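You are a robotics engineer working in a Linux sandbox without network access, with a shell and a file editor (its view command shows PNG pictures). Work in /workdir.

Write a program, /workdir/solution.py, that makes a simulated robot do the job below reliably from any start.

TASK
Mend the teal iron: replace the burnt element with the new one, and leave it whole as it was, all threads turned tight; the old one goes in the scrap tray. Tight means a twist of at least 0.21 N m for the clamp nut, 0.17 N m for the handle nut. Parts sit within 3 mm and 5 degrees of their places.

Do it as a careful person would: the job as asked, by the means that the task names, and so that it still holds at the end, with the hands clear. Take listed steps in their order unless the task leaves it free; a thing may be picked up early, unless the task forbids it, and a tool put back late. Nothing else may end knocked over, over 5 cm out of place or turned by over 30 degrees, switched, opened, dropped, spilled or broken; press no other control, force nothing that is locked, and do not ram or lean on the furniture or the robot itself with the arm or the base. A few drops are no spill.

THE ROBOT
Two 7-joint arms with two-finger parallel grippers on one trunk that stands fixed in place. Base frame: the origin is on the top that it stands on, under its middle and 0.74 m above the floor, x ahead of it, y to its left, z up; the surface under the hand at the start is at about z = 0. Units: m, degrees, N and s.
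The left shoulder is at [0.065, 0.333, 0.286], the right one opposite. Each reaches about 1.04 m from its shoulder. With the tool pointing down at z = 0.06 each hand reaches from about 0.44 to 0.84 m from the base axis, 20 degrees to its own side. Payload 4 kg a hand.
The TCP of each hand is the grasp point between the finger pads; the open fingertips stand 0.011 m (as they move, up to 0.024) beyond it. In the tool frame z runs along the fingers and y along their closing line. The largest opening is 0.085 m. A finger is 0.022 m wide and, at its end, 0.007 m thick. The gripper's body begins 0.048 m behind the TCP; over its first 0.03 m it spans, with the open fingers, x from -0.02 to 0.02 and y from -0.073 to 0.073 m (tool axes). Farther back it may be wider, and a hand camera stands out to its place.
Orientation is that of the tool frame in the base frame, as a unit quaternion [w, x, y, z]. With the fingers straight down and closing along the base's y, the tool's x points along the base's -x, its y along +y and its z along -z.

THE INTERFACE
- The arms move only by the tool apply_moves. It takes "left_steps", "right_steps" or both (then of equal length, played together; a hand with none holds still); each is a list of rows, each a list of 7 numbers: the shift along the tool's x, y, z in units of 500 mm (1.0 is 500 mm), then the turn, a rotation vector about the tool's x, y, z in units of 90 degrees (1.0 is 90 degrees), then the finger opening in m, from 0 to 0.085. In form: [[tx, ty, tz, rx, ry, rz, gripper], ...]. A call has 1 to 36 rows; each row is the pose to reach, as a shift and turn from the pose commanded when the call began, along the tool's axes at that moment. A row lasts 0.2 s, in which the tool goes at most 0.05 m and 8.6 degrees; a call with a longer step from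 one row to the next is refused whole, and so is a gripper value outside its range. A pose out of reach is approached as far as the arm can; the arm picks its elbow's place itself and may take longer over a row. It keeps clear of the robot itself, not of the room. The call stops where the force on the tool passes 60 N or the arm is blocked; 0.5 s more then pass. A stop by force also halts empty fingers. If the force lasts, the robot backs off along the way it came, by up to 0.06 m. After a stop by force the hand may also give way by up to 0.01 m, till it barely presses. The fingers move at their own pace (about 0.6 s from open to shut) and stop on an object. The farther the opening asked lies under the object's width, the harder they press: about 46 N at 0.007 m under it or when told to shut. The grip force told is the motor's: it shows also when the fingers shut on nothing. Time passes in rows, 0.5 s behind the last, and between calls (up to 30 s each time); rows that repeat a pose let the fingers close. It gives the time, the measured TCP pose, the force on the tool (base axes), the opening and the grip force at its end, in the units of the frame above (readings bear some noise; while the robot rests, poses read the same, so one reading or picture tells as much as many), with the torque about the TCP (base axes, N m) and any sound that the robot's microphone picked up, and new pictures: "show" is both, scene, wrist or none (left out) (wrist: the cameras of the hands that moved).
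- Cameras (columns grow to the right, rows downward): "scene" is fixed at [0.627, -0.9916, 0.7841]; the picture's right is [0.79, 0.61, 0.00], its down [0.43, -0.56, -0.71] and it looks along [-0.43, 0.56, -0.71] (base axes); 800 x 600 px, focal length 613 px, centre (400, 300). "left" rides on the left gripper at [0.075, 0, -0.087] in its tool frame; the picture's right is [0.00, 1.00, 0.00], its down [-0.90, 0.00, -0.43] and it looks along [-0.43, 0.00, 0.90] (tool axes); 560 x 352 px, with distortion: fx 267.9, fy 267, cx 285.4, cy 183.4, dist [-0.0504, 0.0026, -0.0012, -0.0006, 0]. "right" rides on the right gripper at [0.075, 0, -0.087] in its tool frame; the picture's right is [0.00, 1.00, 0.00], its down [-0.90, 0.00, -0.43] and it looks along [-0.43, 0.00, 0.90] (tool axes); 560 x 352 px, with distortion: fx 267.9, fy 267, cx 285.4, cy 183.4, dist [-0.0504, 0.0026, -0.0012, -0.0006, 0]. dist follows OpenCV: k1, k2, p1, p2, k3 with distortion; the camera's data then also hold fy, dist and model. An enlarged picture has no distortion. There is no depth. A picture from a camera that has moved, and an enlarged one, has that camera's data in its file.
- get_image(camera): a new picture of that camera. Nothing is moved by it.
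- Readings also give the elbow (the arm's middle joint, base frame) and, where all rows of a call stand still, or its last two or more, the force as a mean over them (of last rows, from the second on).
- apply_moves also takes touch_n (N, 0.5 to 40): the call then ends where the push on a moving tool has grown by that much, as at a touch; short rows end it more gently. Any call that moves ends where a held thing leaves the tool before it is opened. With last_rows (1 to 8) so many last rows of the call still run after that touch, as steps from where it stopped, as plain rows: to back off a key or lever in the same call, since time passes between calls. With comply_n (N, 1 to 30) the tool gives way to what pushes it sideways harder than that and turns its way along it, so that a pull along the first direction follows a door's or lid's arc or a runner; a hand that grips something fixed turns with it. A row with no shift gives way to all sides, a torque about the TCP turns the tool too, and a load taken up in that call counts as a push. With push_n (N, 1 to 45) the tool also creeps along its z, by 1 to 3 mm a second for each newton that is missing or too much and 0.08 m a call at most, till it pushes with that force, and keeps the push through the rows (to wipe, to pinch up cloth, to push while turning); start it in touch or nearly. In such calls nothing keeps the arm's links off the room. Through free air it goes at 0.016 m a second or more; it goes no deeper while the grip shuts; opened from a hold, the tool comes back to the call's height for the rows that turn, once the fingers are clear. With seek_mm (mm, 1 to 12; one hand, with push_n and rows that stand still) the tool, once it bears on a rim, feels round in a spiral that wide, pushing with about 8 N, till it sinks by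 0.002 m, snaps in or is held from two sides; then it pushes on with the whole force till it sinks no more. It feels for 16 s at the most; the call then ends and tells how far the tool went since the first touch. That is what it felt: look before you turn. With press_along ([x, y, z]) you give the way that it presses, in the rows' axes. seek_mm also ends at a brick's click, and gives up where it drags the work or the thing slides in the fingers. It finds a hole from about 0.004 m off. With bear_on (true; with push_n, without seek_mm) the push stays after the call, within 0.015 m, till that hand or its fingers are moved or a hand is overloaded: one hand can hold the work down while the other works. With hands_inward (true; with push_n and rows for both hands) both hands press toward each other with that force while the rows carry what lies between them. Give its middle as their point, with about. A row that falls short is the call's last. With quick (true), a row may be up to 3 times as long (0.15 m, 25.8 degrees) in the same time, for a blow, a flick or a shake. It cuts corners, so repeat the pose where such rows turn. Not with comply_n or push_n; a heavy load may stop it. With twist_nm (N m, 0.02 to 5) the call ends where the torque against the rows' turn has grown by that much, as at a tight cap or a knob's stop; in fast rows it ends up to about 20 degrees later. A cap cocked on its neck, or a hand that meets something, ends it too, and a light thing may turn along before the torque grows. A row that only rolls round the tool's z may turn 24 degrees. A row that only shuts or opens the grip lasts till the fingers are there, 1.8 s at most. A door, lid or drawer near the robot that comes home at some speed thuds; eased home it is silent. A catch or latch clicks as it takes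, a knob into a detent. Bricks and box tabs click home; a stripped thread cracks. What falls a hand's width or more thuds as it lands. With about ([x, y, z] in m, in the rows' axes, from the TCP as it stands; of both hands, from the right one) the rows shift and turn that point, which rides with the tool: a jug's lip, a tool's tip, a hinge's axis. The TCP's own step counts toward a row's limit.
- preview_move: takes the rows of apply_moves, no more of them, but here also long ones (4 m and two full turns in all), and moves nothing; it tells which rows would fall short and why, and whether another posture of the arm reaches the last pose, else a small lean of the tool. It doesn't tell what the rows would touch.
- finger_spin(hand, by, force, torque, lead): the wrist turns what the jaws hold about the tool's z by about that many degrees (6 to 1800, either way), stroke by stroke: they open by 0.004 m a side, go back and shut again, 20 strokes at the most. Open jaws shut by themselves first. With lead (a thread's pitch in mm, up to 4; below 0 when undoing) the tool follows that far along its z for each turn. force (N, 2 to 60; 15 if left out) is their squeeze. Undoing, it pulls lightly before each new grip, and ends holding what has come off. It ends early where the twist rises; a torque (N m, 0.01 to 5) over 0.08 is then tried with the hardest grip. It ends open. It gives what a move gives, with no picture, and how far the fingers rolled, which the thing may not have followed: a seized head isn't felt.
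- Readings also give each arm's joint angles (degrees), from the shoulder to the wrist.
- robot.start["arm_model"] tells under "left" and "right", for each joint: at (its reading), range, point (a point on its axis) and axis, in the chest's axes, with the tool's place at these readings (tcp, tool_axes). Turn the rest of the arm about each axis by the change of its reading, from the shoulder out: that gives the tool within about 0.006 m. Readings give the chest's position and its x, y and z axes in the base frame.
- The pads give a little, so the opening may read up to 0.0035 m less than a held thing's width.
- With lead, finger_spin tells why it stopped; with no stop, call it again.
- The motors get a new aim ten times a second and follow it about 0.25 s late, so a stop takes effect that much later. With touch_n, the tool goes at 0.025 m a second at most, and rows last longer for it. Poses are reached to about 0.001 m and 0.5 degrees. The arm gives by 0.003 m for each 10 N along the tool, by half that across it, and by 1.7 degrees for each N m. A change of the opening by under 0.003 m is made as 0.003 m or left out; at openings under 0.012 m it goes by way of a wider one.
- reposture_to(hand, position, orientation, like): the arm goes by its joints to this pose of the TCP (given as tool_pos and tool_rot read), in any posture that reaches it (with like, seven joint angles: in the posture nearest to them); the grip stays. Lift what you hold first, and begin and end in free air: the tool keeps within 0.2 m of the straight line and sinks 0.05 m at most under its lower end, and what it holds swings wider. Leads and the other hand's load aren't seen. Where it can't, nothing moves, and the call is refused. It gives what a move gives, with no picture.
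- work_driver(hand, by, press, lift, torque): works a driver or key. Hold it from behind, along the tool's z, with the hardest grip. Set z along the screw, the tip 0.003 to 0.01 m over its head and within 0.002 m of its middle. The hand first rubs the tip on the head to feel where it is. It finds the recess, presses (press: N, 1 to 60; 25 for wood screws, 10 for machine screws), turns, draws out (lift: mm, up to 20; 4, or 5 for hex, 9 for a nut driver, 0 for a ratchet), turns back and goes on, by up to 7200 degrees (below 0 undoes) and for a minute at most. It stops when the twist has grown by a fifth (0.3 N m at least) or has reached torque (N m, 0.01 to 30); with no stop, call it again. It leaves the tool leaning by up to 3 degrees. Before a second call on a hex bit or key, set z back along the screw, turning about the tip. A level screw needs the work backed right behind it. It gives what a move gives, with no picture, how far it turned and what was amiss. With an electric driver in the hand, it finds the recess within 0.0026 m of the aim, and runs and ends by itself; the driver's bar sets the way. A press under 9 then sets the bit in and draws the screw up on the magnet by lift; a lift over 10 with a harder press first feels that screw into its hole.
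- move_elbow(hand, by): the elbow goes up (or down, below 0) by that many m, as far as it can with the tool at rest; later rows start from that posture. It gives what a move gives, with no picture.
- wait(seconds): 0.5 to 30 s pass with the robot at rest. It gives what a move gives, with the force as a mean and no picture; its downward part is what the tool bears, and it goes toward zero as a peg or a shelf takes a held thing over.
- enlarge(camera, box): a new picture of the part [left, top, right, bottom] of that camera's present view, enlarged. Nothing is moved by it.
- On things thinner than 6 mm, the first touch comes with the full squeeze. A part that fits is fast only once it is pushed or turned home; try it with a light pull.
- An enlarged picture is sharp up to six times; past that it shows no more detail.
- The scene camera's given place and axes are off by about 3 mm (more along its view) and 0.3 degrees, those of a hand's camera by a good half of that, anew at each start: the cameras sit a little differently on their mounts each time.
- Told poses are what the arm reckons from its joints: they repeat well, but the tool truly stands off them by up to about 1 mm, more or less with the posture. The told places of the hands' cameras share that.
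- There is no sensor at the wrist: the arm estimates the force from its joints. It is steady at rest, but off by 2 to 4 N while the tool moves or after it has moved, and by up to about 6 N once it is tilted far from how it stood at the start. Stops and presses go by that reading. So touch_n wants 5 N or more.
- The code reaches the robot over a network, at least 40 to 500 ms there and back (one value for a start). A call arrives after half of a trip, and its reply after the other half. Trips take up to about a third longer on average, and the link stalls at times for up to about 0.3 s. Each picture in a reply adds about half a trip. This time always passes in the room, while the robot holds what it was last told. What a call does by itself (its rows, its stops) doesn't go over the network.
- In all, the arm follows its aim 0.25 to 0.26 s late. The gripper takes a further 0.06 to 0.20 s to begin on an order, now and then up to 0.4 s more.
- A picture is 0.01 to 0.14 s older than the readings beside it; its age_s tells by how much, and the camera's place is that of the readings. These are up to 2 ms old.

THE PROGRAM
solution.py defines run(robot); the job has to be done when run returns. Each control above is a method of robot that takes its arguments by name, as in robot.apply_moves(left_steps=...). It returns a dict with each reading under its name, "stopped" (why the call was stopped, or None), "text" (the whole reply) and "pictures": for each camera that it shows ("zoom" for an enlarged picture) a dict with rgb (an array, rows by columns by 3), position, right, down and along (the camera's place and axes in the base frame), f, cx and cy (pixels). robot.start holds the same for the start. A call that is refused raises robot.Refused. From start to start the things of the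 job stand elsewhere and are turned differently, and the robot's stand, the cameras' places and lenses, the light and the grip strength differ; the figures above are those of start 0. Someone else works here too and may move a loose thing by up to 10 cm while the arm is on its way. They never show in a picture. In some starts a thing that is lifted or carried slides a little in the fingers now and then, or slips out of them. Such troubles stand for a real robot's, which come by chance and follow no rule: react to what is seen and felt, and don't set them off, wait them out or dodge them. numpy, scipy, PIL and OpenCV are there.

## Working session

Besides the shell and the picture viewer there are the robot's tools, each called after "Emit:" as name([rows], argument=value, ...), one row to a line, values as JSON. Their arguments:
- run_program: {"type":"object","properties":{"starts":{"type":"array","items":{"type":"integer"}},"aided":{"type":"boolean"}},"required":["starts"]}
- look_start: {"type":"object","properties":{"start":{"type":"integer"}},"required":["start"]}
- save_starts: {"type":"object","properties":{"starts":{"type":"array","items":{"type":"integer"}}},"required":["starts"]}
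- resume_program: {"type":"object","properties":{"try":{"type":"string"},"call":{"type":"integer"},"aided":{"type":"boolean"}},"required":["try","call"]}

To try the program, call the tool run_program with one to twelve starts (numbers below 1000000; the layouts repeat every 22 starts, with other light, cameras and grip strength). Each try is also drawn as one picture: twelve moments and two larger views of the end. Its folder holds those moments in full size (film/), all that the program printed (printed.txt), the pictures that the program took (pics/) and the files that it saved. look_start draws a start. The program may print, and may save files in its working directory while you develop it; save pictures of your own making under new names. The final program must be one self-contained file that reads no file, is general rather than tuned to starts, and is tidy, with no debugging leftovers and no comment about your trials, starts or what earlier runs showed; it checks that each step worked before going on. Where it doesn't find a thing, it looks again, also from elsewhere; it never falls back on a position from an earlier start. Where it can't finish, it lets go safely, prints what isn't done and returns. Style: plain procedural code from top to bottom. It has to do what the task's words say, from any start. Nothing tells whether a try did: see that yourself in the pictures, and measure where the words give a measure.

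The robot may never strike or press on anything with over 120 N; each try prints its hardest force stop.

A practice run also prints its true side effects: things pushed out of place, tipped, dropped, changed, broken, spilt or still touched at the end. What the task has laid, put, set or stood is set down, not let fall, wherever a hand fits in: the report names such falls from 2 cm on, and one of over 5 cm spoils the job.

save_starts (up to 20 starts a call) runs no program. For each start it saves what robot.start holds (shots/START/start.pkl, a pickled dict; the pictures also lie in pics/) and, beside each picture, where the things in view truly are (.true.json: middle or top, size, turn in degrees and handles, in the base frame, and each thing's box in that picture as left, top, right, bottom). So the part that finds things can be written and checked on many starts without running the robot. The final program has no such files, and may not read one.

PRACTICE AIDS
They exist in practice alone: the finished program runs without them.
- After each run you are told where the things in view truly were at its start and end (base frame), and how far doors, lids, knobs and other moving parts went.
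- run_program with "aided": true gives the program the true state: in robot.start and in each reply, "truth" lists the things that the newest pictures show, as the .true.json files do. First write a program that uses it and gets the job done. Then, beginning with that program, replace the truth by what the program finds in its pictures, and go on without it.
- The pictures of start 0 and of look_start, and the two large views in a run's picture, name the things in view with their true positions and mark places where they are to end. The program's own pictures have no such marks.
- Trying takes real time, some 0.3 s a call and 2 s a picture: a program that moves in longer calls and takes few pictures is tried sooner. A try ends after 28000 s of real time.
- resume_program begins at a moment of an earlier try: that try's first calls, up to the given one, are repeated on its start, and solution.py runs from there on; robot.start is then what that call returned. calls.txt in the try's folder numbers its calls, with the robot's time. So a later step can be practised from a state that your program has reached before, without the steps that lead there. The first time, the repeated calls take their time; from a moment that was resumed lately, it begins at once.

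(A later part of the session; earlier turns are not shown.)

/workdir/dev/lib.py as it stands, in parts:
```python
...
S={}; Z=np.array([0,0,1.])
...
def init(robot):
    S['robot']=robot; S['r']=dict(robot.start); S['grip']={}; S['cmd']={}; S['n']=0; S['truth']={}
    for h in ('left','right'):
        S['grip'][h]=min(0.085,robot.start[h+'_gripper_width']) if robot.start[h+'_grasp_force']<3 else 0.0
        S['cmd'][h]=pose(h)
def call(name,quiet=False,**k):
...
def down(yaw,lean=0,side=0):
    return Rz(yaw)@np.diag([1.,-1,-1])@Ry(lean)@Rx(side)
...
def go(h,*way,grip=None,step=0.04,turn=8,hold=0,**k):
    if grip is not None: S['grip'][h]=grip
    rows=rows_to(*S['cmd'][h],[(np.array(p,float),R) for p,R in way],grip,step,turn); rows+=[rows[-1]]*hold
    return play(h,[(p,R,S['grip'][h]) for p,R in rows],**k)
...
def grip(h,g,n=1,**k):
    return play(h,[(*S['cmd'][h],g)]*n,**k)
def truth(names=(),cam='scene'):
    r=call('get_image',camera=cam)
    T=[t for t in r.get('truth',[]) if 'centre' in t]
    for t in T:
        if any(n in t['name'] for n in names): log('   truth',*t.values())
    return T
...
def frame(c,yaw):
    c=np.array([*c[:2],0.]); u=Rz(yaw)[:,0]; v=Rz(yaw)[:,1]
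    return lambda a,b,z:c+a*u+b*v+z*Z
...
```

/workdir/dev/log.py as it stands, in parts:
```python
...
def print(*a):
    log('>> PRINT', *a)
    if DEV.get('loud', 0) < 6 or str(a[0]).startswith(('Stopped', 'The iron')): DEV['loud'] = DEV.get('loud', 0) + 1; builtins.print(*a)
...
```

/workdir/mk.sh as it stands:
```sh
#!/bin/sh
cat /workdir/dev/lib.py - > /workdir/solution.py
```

```bash
cd /workdir; ./mk.sh <<'E'
def run(robot):
    init(robot); h='right'
    F=frame((0.4896,-0.2777),135); R=down(315)
    S['cmd'][h]=(F(-0.012,0,0.042),R)
    def tr():
        T=truth(); D={t['name'][:4]:np.array(t['centre']) for t in T}
        return (D['burn']-D['pres']).round(3), D['burn'][2]
    def test(tag):
        go(h,(F(-0.012,0,0.057),R),hold=1,step=0.02); r=tr(); print('>>',tag,r)
        go(h,(F(-0.012,0,0.0415),R),hold=1,step=0.005); grip(h,0.064); call('wait',seconds=3)
        return r[1]<0.032
    grip(h,0.064)
    for k in range(3):
        go(h,(F(-0.012,0,0.030),R),touch_n=5,step=0.002); grip(h,0); print(S['r']['right_tool_pos'],S['r']['right_wrist_force'],S['r']['right_gripper_width'])
        test('touching')
        grip(h,0); test('plain')
    go(h,(F(-0.012,0,0.1),R))
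E
```

```text
(no output)
```

Emit:
resume_program(try="021_start4", call=219, aided=true)

```text
start 4: the program ran to its end; ended at 530 s after 41 calls; force stops 0; side effects: none; picture: runs/031_start4/film.png
truly, at the start (base frame, m): new element middle [0.348, -0.031, 0.012], turned -67.0 degrees; iron hood middle [0.486, -0.275, 0.039], turned 135.0 degrees; iron handle middle [0.489, -0.278, 0.091], turned 135.0 degrees; heat knob middle [0.489, -0.278, 0.069], turned 135.0 degrees; handle nut middle [0.529, -0.318, 0.127], turned 135.0 degrees; handle nut middle [0.449, -0.238, 0.127], turned 135.0 degrees; scrap tray top [0.703, -0.429, 0.004], turned 126.0 degrees; leaflet middle [0.277, -0.542, 0.133], turned 147.0 degrees; reel pin middle [0.205, -0.057, 0.044], turned -45.0 degrees; soleplate middle [0.481, -0.27, 0.07], turned 135.0 degrees; reel pin middle [0.169, -0.022, 0.044], turned -45.0 degrees; blue reel middle [0.261, 0.091, 0.021], turned -45.0 degrees; yellow reel middle [0.208, 0.038, 0.021], turned -45.0 degrees; reel pin middle [0.134, 0.014, 0.044], turned -45.0 degrees
truly, at the end (base frame, m): new element middle [0.348, -0.031, 0.012], turned -67.0 degrees; pressure plate middle [0.48, -0.269, 0.025], turned 135.0 degrees; iron hood middle [0.36, -0.36, 0.023], turned 135.0 degrees; iron handle middle [0.624, -0.228, 0.029], turned 136.0 degrees; clamp nut middle [0.369, -0.156, 0.007], turned -159.0 degrees; heat knob middle [0.472, -0.076, 0.007], turned 145.0 degrees; handle nut middle [0.546, -0.15, 0.007], turned 12.0 degrees; handle nut middle [0.51, -0.115, 0.007], turned 7.0 degrees; burnt element middle [0.486, -0.275, 0.028], turned 135.0 degrees; scrap tray top [0.703, -0.429, 0.004],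 turned 126.0 degrees; soleplate middle [0.479, -0.268, 0.07], turned 135.0 degrees; scrap tray middle [0.703, -0.429, 0.011], turned 126.0 degrees; leaflet middle [0.277, -0.542, 0.133], turned 147.0 degrees; red reel middle [0.208, 0.144, 0.021], turned -45.0 degrees; reel pin middle [0.205, -0.057, 0.044], turned -45.0 degrees; blue reel middle [0.261, 0.091, 0.021], turned -45.0 degrees
[0.4979, -0.2868, 0.0385] [-0.4, 0.6, 4.0] 0.058
>> touching (array([ 0.006, -0.006,  0.003]), np.float64(0.028))
>> plain (array([ 0.006, -0.006,  0.003]), np.float64(0.028))
[0.4984, -0.2865, 0.0385] [1.4, 0.7, 5.1] 0.058
>> touching (array([ 0.006, -0.006, -0.013]), np.float64(0.028))
>> plain (array([ 0.006, -0.006,  0.003]), np.float64(0.043))
[0.4984, -0.2872, 0.0389] [1.0, -2.4, 2.6] 0.058
>> touching (array([ 0.006, -0.007, -0.015]), np.float64(0.028))
>> plain (array([ 0.006, -0.006, -0.012]), np.float64(0.028))
```

```bash
cd /workdir; cut -c1-330 runs/031_start4/log.txt | sed 's/q\[[^]]*\]//'
```

```text
1 [460.2] r apply_  p[0.4974, -0.2865, 0.0407] F[-0.4, 1.1, -0.7] T[-0.13, -0.1, 0.18] w0.0645 g0.1   
2 [462.1] r apply_ {'touch_n': 5} p[0.4974, -0.2864, 0.037] F[-0.4, 1.3, 0.1] T[-0.19, -0.03, 0.24] w0.0645 g0.0  stopped in row 6 (right hand): the force on the tool changed by as much as was asked; the commanded pose now l 
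3 [463.8] r apply_  p[0.4979, -0.2868, 0.0385] F[-0.4, 0.6, 4.0] T[-0.03, 0.28, 0.16] w0.058 g44.6   
4 [465.1] r apply_  p[0.4985, -0.2867, 0.0573] F[2.0, -0.2, -0.5] T[0.0, 0.22, 0.24] w0.0491 g2.6   
6 [467.3] r apply_  p[0.4986, -0.2867, 0.0538] F[-3.5, -1.5, 25.2] T[0.02, 0.45, 0.27] w0.0 g35.1   
7 [469.5] r apply_  p[0.4983, -0.2863, 0.0533] F[2.5, 0.3, -0.1] T[-0.01, 0.35, 0.23] w0.064 g0.0   
8 [473.3] r wait {'seconds': 3} p[0.4983, -0.2863, 0.0533] F[2.5, 0.3, -0.1] T[-0.04, 0.32, 0.24] w0.064 g0.1   
9 [475.1] r apply_  p[0.4986, -0.2864, 0.0539] F[1.5, -0.1, -0.1] T[-0.05, 0.21, 0.18] w0.0 g34.9   
10 [476.2] r apply_  p[0.498, -0.2867, 0.0568] F[2.3, -1.9, -0.2] T[0.06, 0.14, 0.13] w0.0 g34.8   
12 [478.4] r apply_  p[0.4981, -0.2866, 0.0537] F[-6.6, -3.2, 26.9] T[0.11, 0.18, 0.35] w0.0 g34.8   
13 [480.4] r apply_  p[0.4981, -0.2862, 0.0533] F[0.6, -0.1, 0.2] T[-0.01, -0.07, 0.32] w0.0645 g0.0   
14 [484.2] r wait {'seconds': 3} p[0.4981, -0.2862, 0.0534] F[0.6, -0.1, 0.2] T[0.01, -0.07, 0.31] w0.0645 g0.0   
15 [486.0] r apply_ {'touch_n': 5} p[0.4981, -0.2862, 0.0369] F[2.4, 0.6, 0.6] T[-0.14, 0.32, 0.23] w0.0645 g0.4  stopped in row 5 (right hand): the force on the tool changed by as much as was asked; the commanded pose now l 
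16 [487.9] r apply_  p[0.4984, -0.2865, 0.0385] F[1.4, 0.7, 5.1] T[-0.24, 0.53, 0.15] w0.058 g44.0   
17 [489.2] r apply_  p[0.4976, -0.2866, 0.0567] F[1.2, 0.3, -5.1] T[-0.03, 0.13, 0.08] w0.058 g43.0   
19 [491.4] r apply_  p[0.498, -0.2867, 0.0421] F[1.2, -0.3, -0.6] T[0.25, 0.22, 0.26] w0.058 g43.9   
20 [492.6] r apply_  p[0.4983, -0.2864, 0.0413] F[0.6, 0.1, 0.8] T[0.09, 0.06, 0.23] w0.0647 g0.0   
21 [496.3] r wait {'seconds': 3} p[0.4981, -0.2865, 0.0412] F[0.6, 0.2, 0.7] T[0.08, 0.06, 0.22] w0.0647 g0.2   
22 [498.0] r apply_  p[0.4981, -0.2865, 0.0411] F[0.9, -0.2, 1.2] T[0.27, 0.24, 0.3] w0.058 g44.8   
23 [499.1] r apply_  p[0.4977, -0.2865, 0.0574] F[0.4, -0.8, -5.8] T[0.1, 0.04, -0.02] w0.058 g44.9   
25 [501.3] r apply_  p[0.4981, -0.2866, 0.0411] F[0.4, 0.4, -5.2] T[-0.08, -0.03, 0.23] w0.058 g44.6   
26 [503.0] r apply_  p[0.4981, -0.2866, 0.041] F[0.4, 0.0, -1.0] T[0.0, -0.02, 0.17] w0.0647 g0.1   
27 [506.7] r wait {'seconds': 3} p[0.4981, -0.2866, 0.041] F[0.5, 0.0, -1.0] T[0.01, -0.03, 0.18] w0.0647 g0.2   
28 [508.5] r apply_ {'touch_n': 5} p[0.4983, -0.2865, 0.0369] F[1.3, -0.5, 0.1] T[0.05, 0.11, 0.24] w0.0647 g0.2  stopped in row 5 (right hand): the force on the tool changed by as much as was asked; the commanded pose now l 
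29 [510.3] r apply_  p[0.4984, -0.2872, 0.0389] F[1.0, -2.4, 2.6] T[0.09, 0.35, 0.02] w0.058 g44.9   
30 [511.7] r apply_  p[0.4971, -0.2855, 0.057] F[-0.9, -0.3, -5.7] T[0.01, -0.21, 0.0] w0.058 g44.2   
32 [513.9] r apply_  p[0.4982, -0.286, 0.0412] F[0.9, 1.7, -5.0] T[-0.31, -0.06, 0.25] w0.058 g44.4   
33 [515.0] r apply_  p[0.4981, -0.2859, 0.0419] F[0.7, 1.0, -1.2] T[-0.22, 0.06, 0.07] w0.0645 g0.0   
34 [518.8] r wait {'seconds': 3} p[0.4979, -0.2859, 0.0415] F[0.7, 1.0, -1.3] T[-0.2, 0.07, 0.08] w0.0645 g0.0   
35 [520.4] r apply_  p[0.4978, -0.286, 0.0414] F[0.7, 1.3, -1.3] T[-0.41, -0.02, 0.09] w0.058 g44.4   
36 [521.6] r apply_  p[0.4975, -0.2865, 0.0577] F[2.2, 0.3, -5.0] T[-0.03, 0.15, -0.02] w0.058 g44.2   
38 [523.8] r apply_  p[0.4979, -0.2863, 0.0414] F[2.2, -0.4, -2.7] T[0.12, 0.34, 0.28] w0.058 g44.4   
39 [525.4] r apply_  p[0.4978, -0.2863, 0.0414] F[2.4, -0.3, 0.2] T[0.05, 0.26, 0.19] w0.0647 g0.1   
40 [529.2] r wait {'seconds': 3} p[0.4978, -0.2863, 0.0414] F[2.4, -0.3, 0.2] T[0.06, 0.25, 0.2] w0.0647 g0.1   
41 [530.3] r apply_  p[0.4974, -0.2862, 0.1003] F[1.7, -0.8, -2.8] T[0.11, 0.15, 0.0] w0.0647 g0.1   
```

```bash
cd /workdir; for s in 0 4; do echo == $s; awk '/bring knob iron/{p=1} /bring handle iron/{p=0} p' runs/028_start$s/log.txt | sed 's/\[".* joints allow.*//; s/q\[[^]]*\]//' | grep -A8 "slide_on" | cut -c1-330;  awk '/bring knob bench/{p=1} /bring hood bench/{p=0} p' runs/028_start$s/log.txt | sed 's/"[a-z]* joints allow[^"]*"//; s/q\[[^]]*\]//' | grep -B7 -A1 "pop" | cut -c1-150; done; awk '/tighten clamp/{p=1} /bring hood iron/{p=0} p' runs/028_start4/log.txt | sed 's/\[".* joints allow.*//; s/q\[[^]]*\]//' | tail -32 | cut -c1-200
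```

```text
== 0
## [1728] slide_on knob right
748 [1731] r apply10 {'touch_n': 6} p[0.15, -0.5405, 0.0886] a[-121.0, 0.0, 180.0] F[0.4, 1.5, 0.6] T-0.01 w0.036  stopped in row 10 (right hand): the force on the tool changed by as much as was asked; the commanded pose now lies on the row's li 
749 [1738] r apply5 {'push_n': 45, 'seek_mm': 2} p[0.1496, -0.5395, 0.0848] a[-121.0, 0.0, 180.0] F[1.1, 3.2, 2.0] T0.19 w0.036  stopped in row 5 (right hand): it sank and bears again, or is held from two sides; the commanded pose is now the measured one 
750 [1740] r apply1  p[0.1498, -0.5403, 0.0844] a[-121.0, 0.0, 180.0] F[1.0, 1.6, 0.6] T0.01 w0.0476   
751 [1742] r apply5  p[0.1497, -0.5406, 0.1696] a[-121.0, 0.0, 180.0] F[1.0, 3.6, 0.9] T-0.1 w0.0476   
   truth knob [0.149, -0.54, 0.069] 89.0 0 off [-0.6    -0.5     2.3283]
   truth sole [0.149, -0.528, 0.07] 89.0 0 off [-1.  1.  0.]
295 [714] r apply2  p[0.1486, -0.5433, 0.0887] a[-121.0, 6.0, 180.0] F[-0.3, -0.8, -9.9] T-0.06 w0.036   []
296 [715] r apply2  p[0.1492, -0.543, 0.0897] a[-121.0, 6.0, 180.0] F[-0.5, -0.5, -14.9] T-0.1 w0.036   []
297 [716] l apply1  p[0.1709, -0.498, 0.085] a[-131.0, -55.0, 181.0] F[-2.5, 1.7, 6.5] T0.34 w0.0   []
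298 [718] r apply2  p[0.1491, -0.543, 0.091] a[-121.0, 5.0, 180.0] F[-0.4, -0.6, -18.0] T-0.04 w0.036   []
299 [719] l apply1  p[0.1711, -0.4982, 0.0861] a[-131.0, -55.0, 181.0] F[-2.9, 3.4, 7.7] T0.35 w0.0   []
300 [720] r apply2  p[0.1487, -0.5435, 0.0921] a[-121.0, 6.0, 180.0] F[1.3, 0.4, -21.1] T-0.03 w0.036   []
301 [721] l apply1  p[0.1707, -0.4983, 0.0874] a[-131.0, -56.0, 181.0] F[-3.3, 3.9, 9.5] T0.32 w0.0   []
302 [722] r apply2  p[0.1486, -0.5432, 0.1012] a[-121.0, 6.0, 180.0] F[-0.7, 2.5, -0.7] T-0.1 w0.036   [, 'heard: pop']
## [722] lift knob
== 4
## [1897] slide_on knob right
887 [1900] r apply10 {'touch_n': 6} p[0.4873, -0.2765, 0.089] a[-46.0, 0.0, 180.0] F[0.4, 0.0, 0.7] T0.16 w0.0359  stopped in row 9 (right hand): the force on the tool changed by as much as was asked; the commanded pose now lies on the row's lin 
888 [1917] r apply5 {'push_n': 45, 'seek_mm': 2} p[0.4878, -0.2777, 0.089] a[-46.0, 0.0, 180.0] F[2.2, -1.2, 6.4] T0.07 w0.0359   
889 [1919] r apply1  p[0.4878, -0.2778, 0.089] a[-46.0, 0.0, 180.0] F[2.6, -0.8, -1.6] T0.07 w0.0481   
890 [1920] r apply5  p[0.4863, -0.2776, 0.166] a[-46.0, 0.0, 180.0] F[1.6, 0.4, -0.9] T-0.04 w0.0481   
   truth knob [0.489, -0.278, 0.071] 135.0 0 off [ 1.1805 -0.3463  0.1283]
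   truth sole [0.481, -0.27, 0.07] 134.0 0 off [ 1. -1.  0.]
311 [698] r apply1  p[0.4893, -0.2784, 0.1694] a[-45.0, 0.0, 180.0] F[1.0, 0.1, -0.5] T0.05 w0.0481   []
312 [702] r apply5 {'touch_n': 6} p[0.4883, -0.2791, 0.0869] a[-45.0, 0.0, 180.0] F[1.0, 0.3, 0.5] T0.25 w0.0481   []
313 [704] r apply1  p[0.4885, -0.279, 0.087] a[-45.0, 0.0, 180.0] F[1.1, 0.3, 0.6] T0.25 w0.0359   []
314 [705] r apply2  p[0.4885, -0.279, 0.087] a[-45.0, 0.0, 180.0] F[2.3, 0.5, -5.1] T0.24 w0.0359   []
315 [706] r apply2  p[0.4884, -0.2791, 0.087] a[-45.0, 0.0, 180.0] F[2.8, 0.4, -11.3] T0.23 w0.0359   []
316 [707] r apply2  p[0.4886, -0.2792, 0.0874] a[-45.0, 0.0, 180.0] F[0.6, 0.4, -15.9] T0.24 w0.0359   []
317 [708] l apply1  p[0.4549, -0.2449, 0.0867] a[135.0, 45.0, 180.0] F[-1.0, 2.3, 6.5] T-0.17 w0.0244   []
318 [710] r apply2  p[0.488, -0.2787, 0.0948] a[-45.0, 0.0, 180.0] F[-0.1, 1.0, -0.8] T0.24 w0.0359   [, 'heard: pop']
## [710] lift knob
   truth clamp nut [0.49, -0.278, 0.037] 28.0 0 off [0.     0.     0.4167]
831 [1783] r apply1  p[0.4907, -0.2781, 0.1701] a[15.0, -0.0, 180.0] F[0.3, 2.0, -1.7] T0.05 w0.04   
832 [1788] r apply6 {'touch_n': 6} p[0.4901, -0.2788, 0.058] a[15.0, 0.0, 180.0] F[1.4, 0.0, 0.0] T0.19 w0.04   
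833 [1790] r apply1  p[0.4898, -0.2774, 0.0583] a[15.0, 0.0, 180.0] F[1.3, 1.0, 2.0] T0.09 w0.0273   
834 [1792] r apply8 {'twist_nm': 0.3} p[0.4898, -0.2777, 0.058] a[-105.0, -0.0, 180.0] F[0.7, 1.2, -1.5] T0.18 w0.0273   
835 [1793] r apply1  p[0.491, -0.2788, 0.058] a[-105.0, -0.0, 180.0] F[1.9, -0.4, -1.9] T0.01 w0.04   
836 [1796] r apply6  p[0.4914, -0.2792, 0.0579] a[15.0, -0.0, 180.0] F[0.0, 0.4, -1.0] T0.16 w0.04   
837 [1798] r apply6  p[0.4906, -0.278, 0.1707] a[15.0, -0.0, 180.0] F[1.6, -0.5, -1.8] T-0.03 w0.04   
## [1798] come_to_nut clamp nut -1
838 [1801] r repos0 {'like': [-11.0, 28.0, -25.0, 100.0, 14.0, 55.0, -5.0]} p[0.4894, -0.2778, 0.17] a[15.0, 0.0, 180.0] F[3.1, -0.8, 0.2] T0.04 w0.04   
839 [1802] r apply1  p[0.4908, -0.2778, 0.1702] a[15.0, -0.0, 180.0] F[3.4, -0.9, -0.5] T0.05 w0.04   
   truth clamp nut [0.49, -0.278, 0.037] -92.0 0 off [0.     0.     0.4167]
841 [1803] r apply1  p[0.4896, -0.2779, 0.1701] a[15.0, -0.0, 180.0] F[3.0, -0.9, -0.6] T0.07 w0.04   
842 [1808] r apply6 {'touch_n': 6} p[0.4893, -0.2786, 0.0578] a[15.0, 0.0, 180.0] F[1.5, 0.4, -0.3] T0.26 w0.04   
843 [1810] r apply1  p[0.4893, -0.2782, 0.0583] a[15.0, -0.0, 180.0] F[1.3, 1.1, -0.2] T0.13 w0.0273   
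844 [1811] r apply8 {'twist_nm': 0.3} p[0.4895, -0.2786, 0.0582] a[-9.0, 0.0, 180.0] F[1.2, -0.7, -1.5] T-0.17 w0.0273  stopped in row 3 (right hand): the torque grew by the amount asked; the commande
845 [1812] r apply1  p[0.4899, -0.2774, 0.0584] a[-8.0, 0.0, 180.0] F[2.5, 0.1, -2.8] T0.15 w0.04   
846 [1813] r apply1  p[0.49, -0.2763, 0.0583] a[-14.0, -0.0, 180.0] F[0.5, -0.5, -1.1] T0.12 w0.04   
847 [1814] r apply2  p[0.4901, -0.2772, 0.0585] a[16.0, -0.0, 180.0] F[1.2, -0.4, -1.2] T0.12 w0.04   
## [1814] twist_held clamp nut
848 [1816] r apply1  p[0.4901, -0.2776, 0.0584] a[16.0, -0.0, 180.0] F[0.9, -2.1, -0.7] T0.06 w0.0276   
849 [1817] r apply2  p[0.4892, -0.277, 0.0586] a[14.0, 0.0, 180.0] F[-0.3, -2.6, 0.9] T0.37 w0.0276   
850 [1818] r apply2  p[0.4899, -0.2769, 0.0586] a[11.0, 0.0, 180.0] F[-0.6, -0.1, 0.9] T0.51 w0.0276   
851 [1819] r apply2  p[0.4905, -0.2769, 0.0584] a[8.0, 0.0, 180.0] F[2.0, -0.7, -0.5] T0.29 w0.0281   
852 [1820] r apply2  p[0.4904, -0.2771, 0.0583] a[4.0, 0.0, 180.0] F[2.2, -1.1, 0.5] T0.4 w0.0281   
853 [1822] r apply2  p[0.4905, -0.2772, 0.0583] a[1.0, 0.0, 180.0] F[2.1, -1.7, 0.3] T0.4 w0.0281   
854 [1823] r apply1  p[0.4905, -0.2772, 0.0582] a[1.0, 0.0, 180.0] F[2.0, -0.6, -0.1] T0.09 w0.0395   
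855 [1824] r apply1  p[0.4905, -0.2772, 0.0582] a[1.0, 0.0, 180.0] F[2.0, -0.6, 0.0] T0.09 w0.0395   
856 [1825] r apply1  p[0.4905, -0.2772, 0.0582] a[1.0, 0.0, 180.0] F[2.0, -0.6, 0.0] T0.08 w0.0395   
857 [1826] r apply3  p[0.4907, -0.2764, 0.0585] a[16.0, 0.0, 180.0] F[1.0, -0.3, -2.2] T-0.01 w0.0395   
   -> 0.0s 0.2766666666666666
858 [1828] r apply6  p[0.4903, -0.2774, 0.1699] a[16.0, 0.0, 180.0] F[0.1, 0.9, -0.7] T0.0 w0.0395   
```

```bash
cd /workdir; grep -ho "stopped in row.*" runs/0[12]*/log.txt | sed 's/row [0-9]*/row N/; s/left hand\|right hand/H/; s/[0-9.]\+/#/g' | cut -c1-420 | sort | uniq -c | sort -rn | head -14; sed -n 20,62p runs/028_start12/log.txt | sed 's/\[".* joints allow.*//' | cut -c1-200
```

```text
     49 stopped in row N (H): the force on the tool changed by as much as was asked; the commanded pose now lies on the row's lin ["right joints allow a turn about the tool's z of: [#, -#]"]
     37 stopped in row N (H): the force on the tool changed by as much as was asked; the commanded pose now lies on the row's line ["left joints allow a turn about the tool's z of: [#, -#]"]
     30 stopped in row N (H): the force on the tool changed by as much as was asked; the commanded pose now l 
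     20 stopped in row N (H): the torque grew by the amount asked; the commanded pose is now the measured one ["right joints allow a turn about the tool's z of: [#, -#]"]
     11 stopped in row N (H): the force on the tool changed by as much as was asked; the commanded pose now lies on the row's li ["right joints allow a turn about the tool's z of: [#, -#]"]
      9 stopped in row N (H): the force on the tool changed by as much as was asked; the commanded pose now  
      3 stopped in row N (H): the force on the tool changed by as much as was asked; the commanded pose now li 
      2 stopped in row N (H): the force on the tool passed its limit at # N (the readings are from after the 
      1 stopped in row N (H): the torque grew by the amount asked; the commanded pose is now the measured one 
      1 stopped in row N (H): the held thing left the tool; the commanded pose is now the measured one ["right joints allow a turn about the tool's z of: [#, -#]", 'heard: thud']
      1 stopped in row N (H): the held thing left the tool; the commanded pose is now the measured one 
      1 stopped in row N (H): the force on the tool passed its limit at # N (the readings are from after th 
      1 stopped in row N (H): the force on the tool changed by as much as was asked; the commanded pose now lies on the row's line ["left joints allow a turn about the tool's z of: [#, -#]", 'heard: pop']
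      1 stopped in row N (H): the force on the tool changed by as much as was asked (forearm on the other arm ['the right forearm leant on something, up to # N']
27 [71] r repos0 {'like': [-80.0, 0.0, 0.0, 55.0, 0.0, 100.0, 0.0]} p[0.1286, -0.7121, 0.6062] a[-80.0, -25.0, 180.0] F[0.6, 0.2, 1.3] T0.1 w0.0851 q[-71, 0, 9, 55, 0, 100, 0]  
28 [76] l repos0 {'like': [72.0, 14.0, -0.0, 101.0, 11.0, 62.0, -77.0]} p[0.2354, -0.0351, 0.2593] a[0.0, -11.0, 180.0] F[0.1, -0.1, -0.3] T0.01 w0.0851 q[69, 14, -4, 101, 13, 63, -78]  
29 [77] l apply1  p[0.2356, -0.0351, 0.2593] a[-0.0, -10.0, 180.0] F[0.3, 0.3, -0.2] T0.02 w0.0851 q[69, 14, -4, 101, 12, 63, -77]  
   truth new element [0.206, -0.036, 0.012] -150.0 0 off [0. 0. 0.]
   truth new element [0.206, -0.036, 0.012] -150.0 0 off [0. 0. 0.]
32 [83] l repos0 {'like': [68.0, 59.0, 0.0, 23.0, -4.0, 100.0, -69.0]} p[0.2839, -0.2918, 0.245] a[0.0, 4.0, 180.0] F[0.3, -0.1, 0.3] T-0.04 w0.0851 q[68, 59, -2, 22, -3, 100, -69]  
33 [84] l apply1  p[0.283, -0.2925, 0.2451] a[-0.0, 5.0, 180.0] F[-0.3, -0.2, -0.8] T0.0 w0.0851 q[68, 58, -2, 23, -3, 100, -69]  
   truth sole [0.2, -0.28, 0.07] 90.0 0 off [0. 1. 0.]
   truth sole [0.2, -0.28, 0.07] 90.0 0 off [0. 0. 0.]
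## [84] keep_spots
   -> 93.6s None
## [84] undo rear nut 7
## [84] come_to_nut rear nut 1
36 [120] l repos0 {'like': [-10.0, 0.0, 0.0, 55.0, 0.0, 100.0, 0.0]} p[0.4421, 0.3962, 0.6062] a[10.0, -25.0, 180.0] F[0.2, -1.3, 2.1] T-0.04 w0.0851 q[-1, 0, 9, 55, 0, 100, 0]  
37 [125] r repos0 {'like': [-52.0, -11.0, -25.0, 136.0, -11.0, 62.0, -26.0]} p[0.2013, -0.3515, 0.208] a[-60.0, 9.0, 180.0] F[1.5, -1.9, 0.1] T0.25 w0.0851 q[-49, -11, -22, 136, -10, 62, -27]  
38 [127] r apply1  p[0.2014, -0.3511, 0.2079] a[-60.0, 9.0, 180.0] F[1.3, -1.3, -0.3] T0.27 w0.0381 q[-49, -10, -22, 136, -10, 62, -28]  
   truth rear nut [0.2, -0.349, 0.127] 90.0 0 off [0. 0. 0.]
40 [129] r apply1  p[0.2013, -0.351, 0.2079] a[-60.0, 9.0, 180.0] F[1.4, -1.0, -0.3] T0.26 w0.0381 q[-49, -11, -22, 136, -10, 62, -27]  
41 [132] r apply3 {'touch_n': 6} p[0.2015, -0.3508, 0.1486] a[-60.0, 9.0, 180.0] F[-0.1, 0.7, 2.0] T0.2 w0.0381 q[-47, -1, -25, 144, -8, 44, -31]  
42 [134] r apply1  p[0.2015, -0.351, 0.1487] a[-60.0, 9.0, 180.0] F[-0.8, -0.2, 2.0] T0.19 w0.0248 q[-47, -1, -25, 144, -8, 44, -31]  
43 [137] r apply13  p[0.2024, -0.3476, 0.1492] a[40.0, 9.0, 180.0] F[0.1, -0.5, 1.0] T0.18 w0.0248 q[-32, 0, -35, 143, 7, 44, 32]  
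44 [139] r apply1  p[0.2023, -0.3476, 0.1491] a[40.0, 9.0, 180.0] F[0.1, -0.6, 0.5] T0.17 w0.0374 q[-32, 0, -35, 143, 7, 44, 32]  
45 [142] r apply13  p[0.2015, -0.3512, 0.1485] a[-60.0, 9.0, 180.0] F[-0.1, -0.3, 1.1] T0.31 w0.0374 q[-42, -1, -20, 144, -9, 44, -31]  
46 [144] r apply1  p[0.2015, -0.3511, 0.1486] a[-60.0, 9.0, 180.0] F[0.3, -0.1, 1.2] T0.33 w0.0245 q[-42, -1, -20, 144, -9, 44, -31]  
47 [147] r apply13  p[0.2021, -0.3479, 0.1486] a[40.0, 9.0, 180.0] F[0.2, -1.9, 0.8] T0.22 w0.0245 q[-28, 0, -30, 144, 7, 44, 32]  
48 [149] r apply1  p[0.2021, -0.3478, 0.1485] a[40.0, 9.0, 180.0] F[-0.1, -1.6, 0.8] T0.22 w0.0385 q[-28, 0, -30, 144, 7, 44, 32]  
49 [152] r apply13  p[0.2017, -0.3512, 0.1486] a[-60.0, 9.0, 180.0] F[0.7, -0.7, -0.8] T0.19 w0.0385 q[-38, -1, -16, 144, -9, 44, -31]  
50 [154] r apply1  p[0.2016, -0.3513, 0.1487] a[-60.0, 9.0, 180.0] F[0.0, -0.9, -0.9] T0.19 w0.0245 q[-38, -1, -16, 144, -8, 44, -31]  
51 [157] r apply13  p[0.2024, -0.3476, 0.1488] a[40.0, 9.0, 180.0] F[0.0, -0.8, 1.1] T0.24 w0.0245 q[-24, -1, -26, 144, 7, 44, 32]  
52 [159] r apply1  p[0.2023, -0.3476, 0.1487] a[40.0, 9.0, 180.0] F[0.2, -0.1, 0.6] T0.27 w0.0385 q[-24, -1, -26, 144, 7, 44, 32]  
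53 [162] r apply13  p[0.2016, -0.3509, 0.1488] a[-60.0, 9.0, 180.0] F[2.1, -0.8, 1.0] T0.12 w0.0385 q[-34, -1, -12, 144, -8, 44, -32]  
54 [164] r apply2  p[0.2009, -0.3516, 0.1703] a[-60.0, 9.0, 180.0] F[0.3, -0.4, 0.1] T-0.12 w0.0385 q[-34, -5, -12, 142, -8, 51, -31]  
## [164] come_to_nut rear nut 1
55 [168] r repos0 {'like': [-52.0, -11.0, -25.0, 136.0, -11.0, 62.0, -26.0]} p[0.2011, -0.3517, 0.2085] a[-60.0, 9.0, 180.0] F[0.3, 0.6, 0.3] T0.06 w0.0385 q[-51, -11, -24, 136, -10, 62, -27]  
56 [169] r apply1  p[0.2011, -0.3506, 0.2094] a[-60.0, 9.0, 180.0] F[0.5, -0.2, 0.4] T0.08 w0.0385 q[-51, -11, -24, 136, -10, 62, -27]  
   truth rear nut [0.2, -0.349, 0.128] 29.0 0 off [0.     0.     0.1667]
58 [171] r apply1  p[0.2019, -0.3518, 0.2092] a[-60.0, 9.0, 180.0] F[0.4, 0.2, 0.5] T0.16 w0.0385 q[-51, -11, -24, 136, -10, 62, -27]  
59 [174] r apply4 {'touch_n': 6} p[0.2015, -0.3518, 0.1489] a[-60.0, 9.0, 180.0] F[-0.2, -0.9, 1.2] T0.22 w0.0385 q[-49, -1, -26, 144, -8, 44, -31]  
60 [176] r apply1  p[0.2018, -0.3519, 0.1491] a[-60.0, 9.0, 180.0] F[1.0, -1.0, 1.4] T0.12 w0.0248 q[-48, -1, -27, 144, -8, 44, -32]  
61 [180] r apply13  p[0.2027, -0.3472, 0.1493] a[40.0, 9.0, 180.0] F[-0.1, 3.3, 1.3] T0.04 w0.0248 q[-34, 0, -37, 143, 8, 44, 31]  
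62 [181] r apply1  p[0.2026, -0.3472, 0.1493] a[40.0, 9.0, 180.0] F[-0.1, -0.8, 1.3] T0.06 w0.0374 q[-34, 0, -37, 143, 8, 44, 31]  
63 [184] r apply13  p[0.2013, -0.3518, 0.1493] a[-60.0, 9.0, 180.0] F[0.9, -0.6, 0.3] T0.24 w0.0374 q[-43, -1, -21, 144, -8, 44, -32]  
64 [186] r apply1  p[0.2014, -0.3519, 0.1493] a[-60.0, 9.0, 180.0] F[0.8, -0.5, 0.4] T0.23 w0.0245 q[-43, -1, -21, 144, -8, 44, -32]  
```

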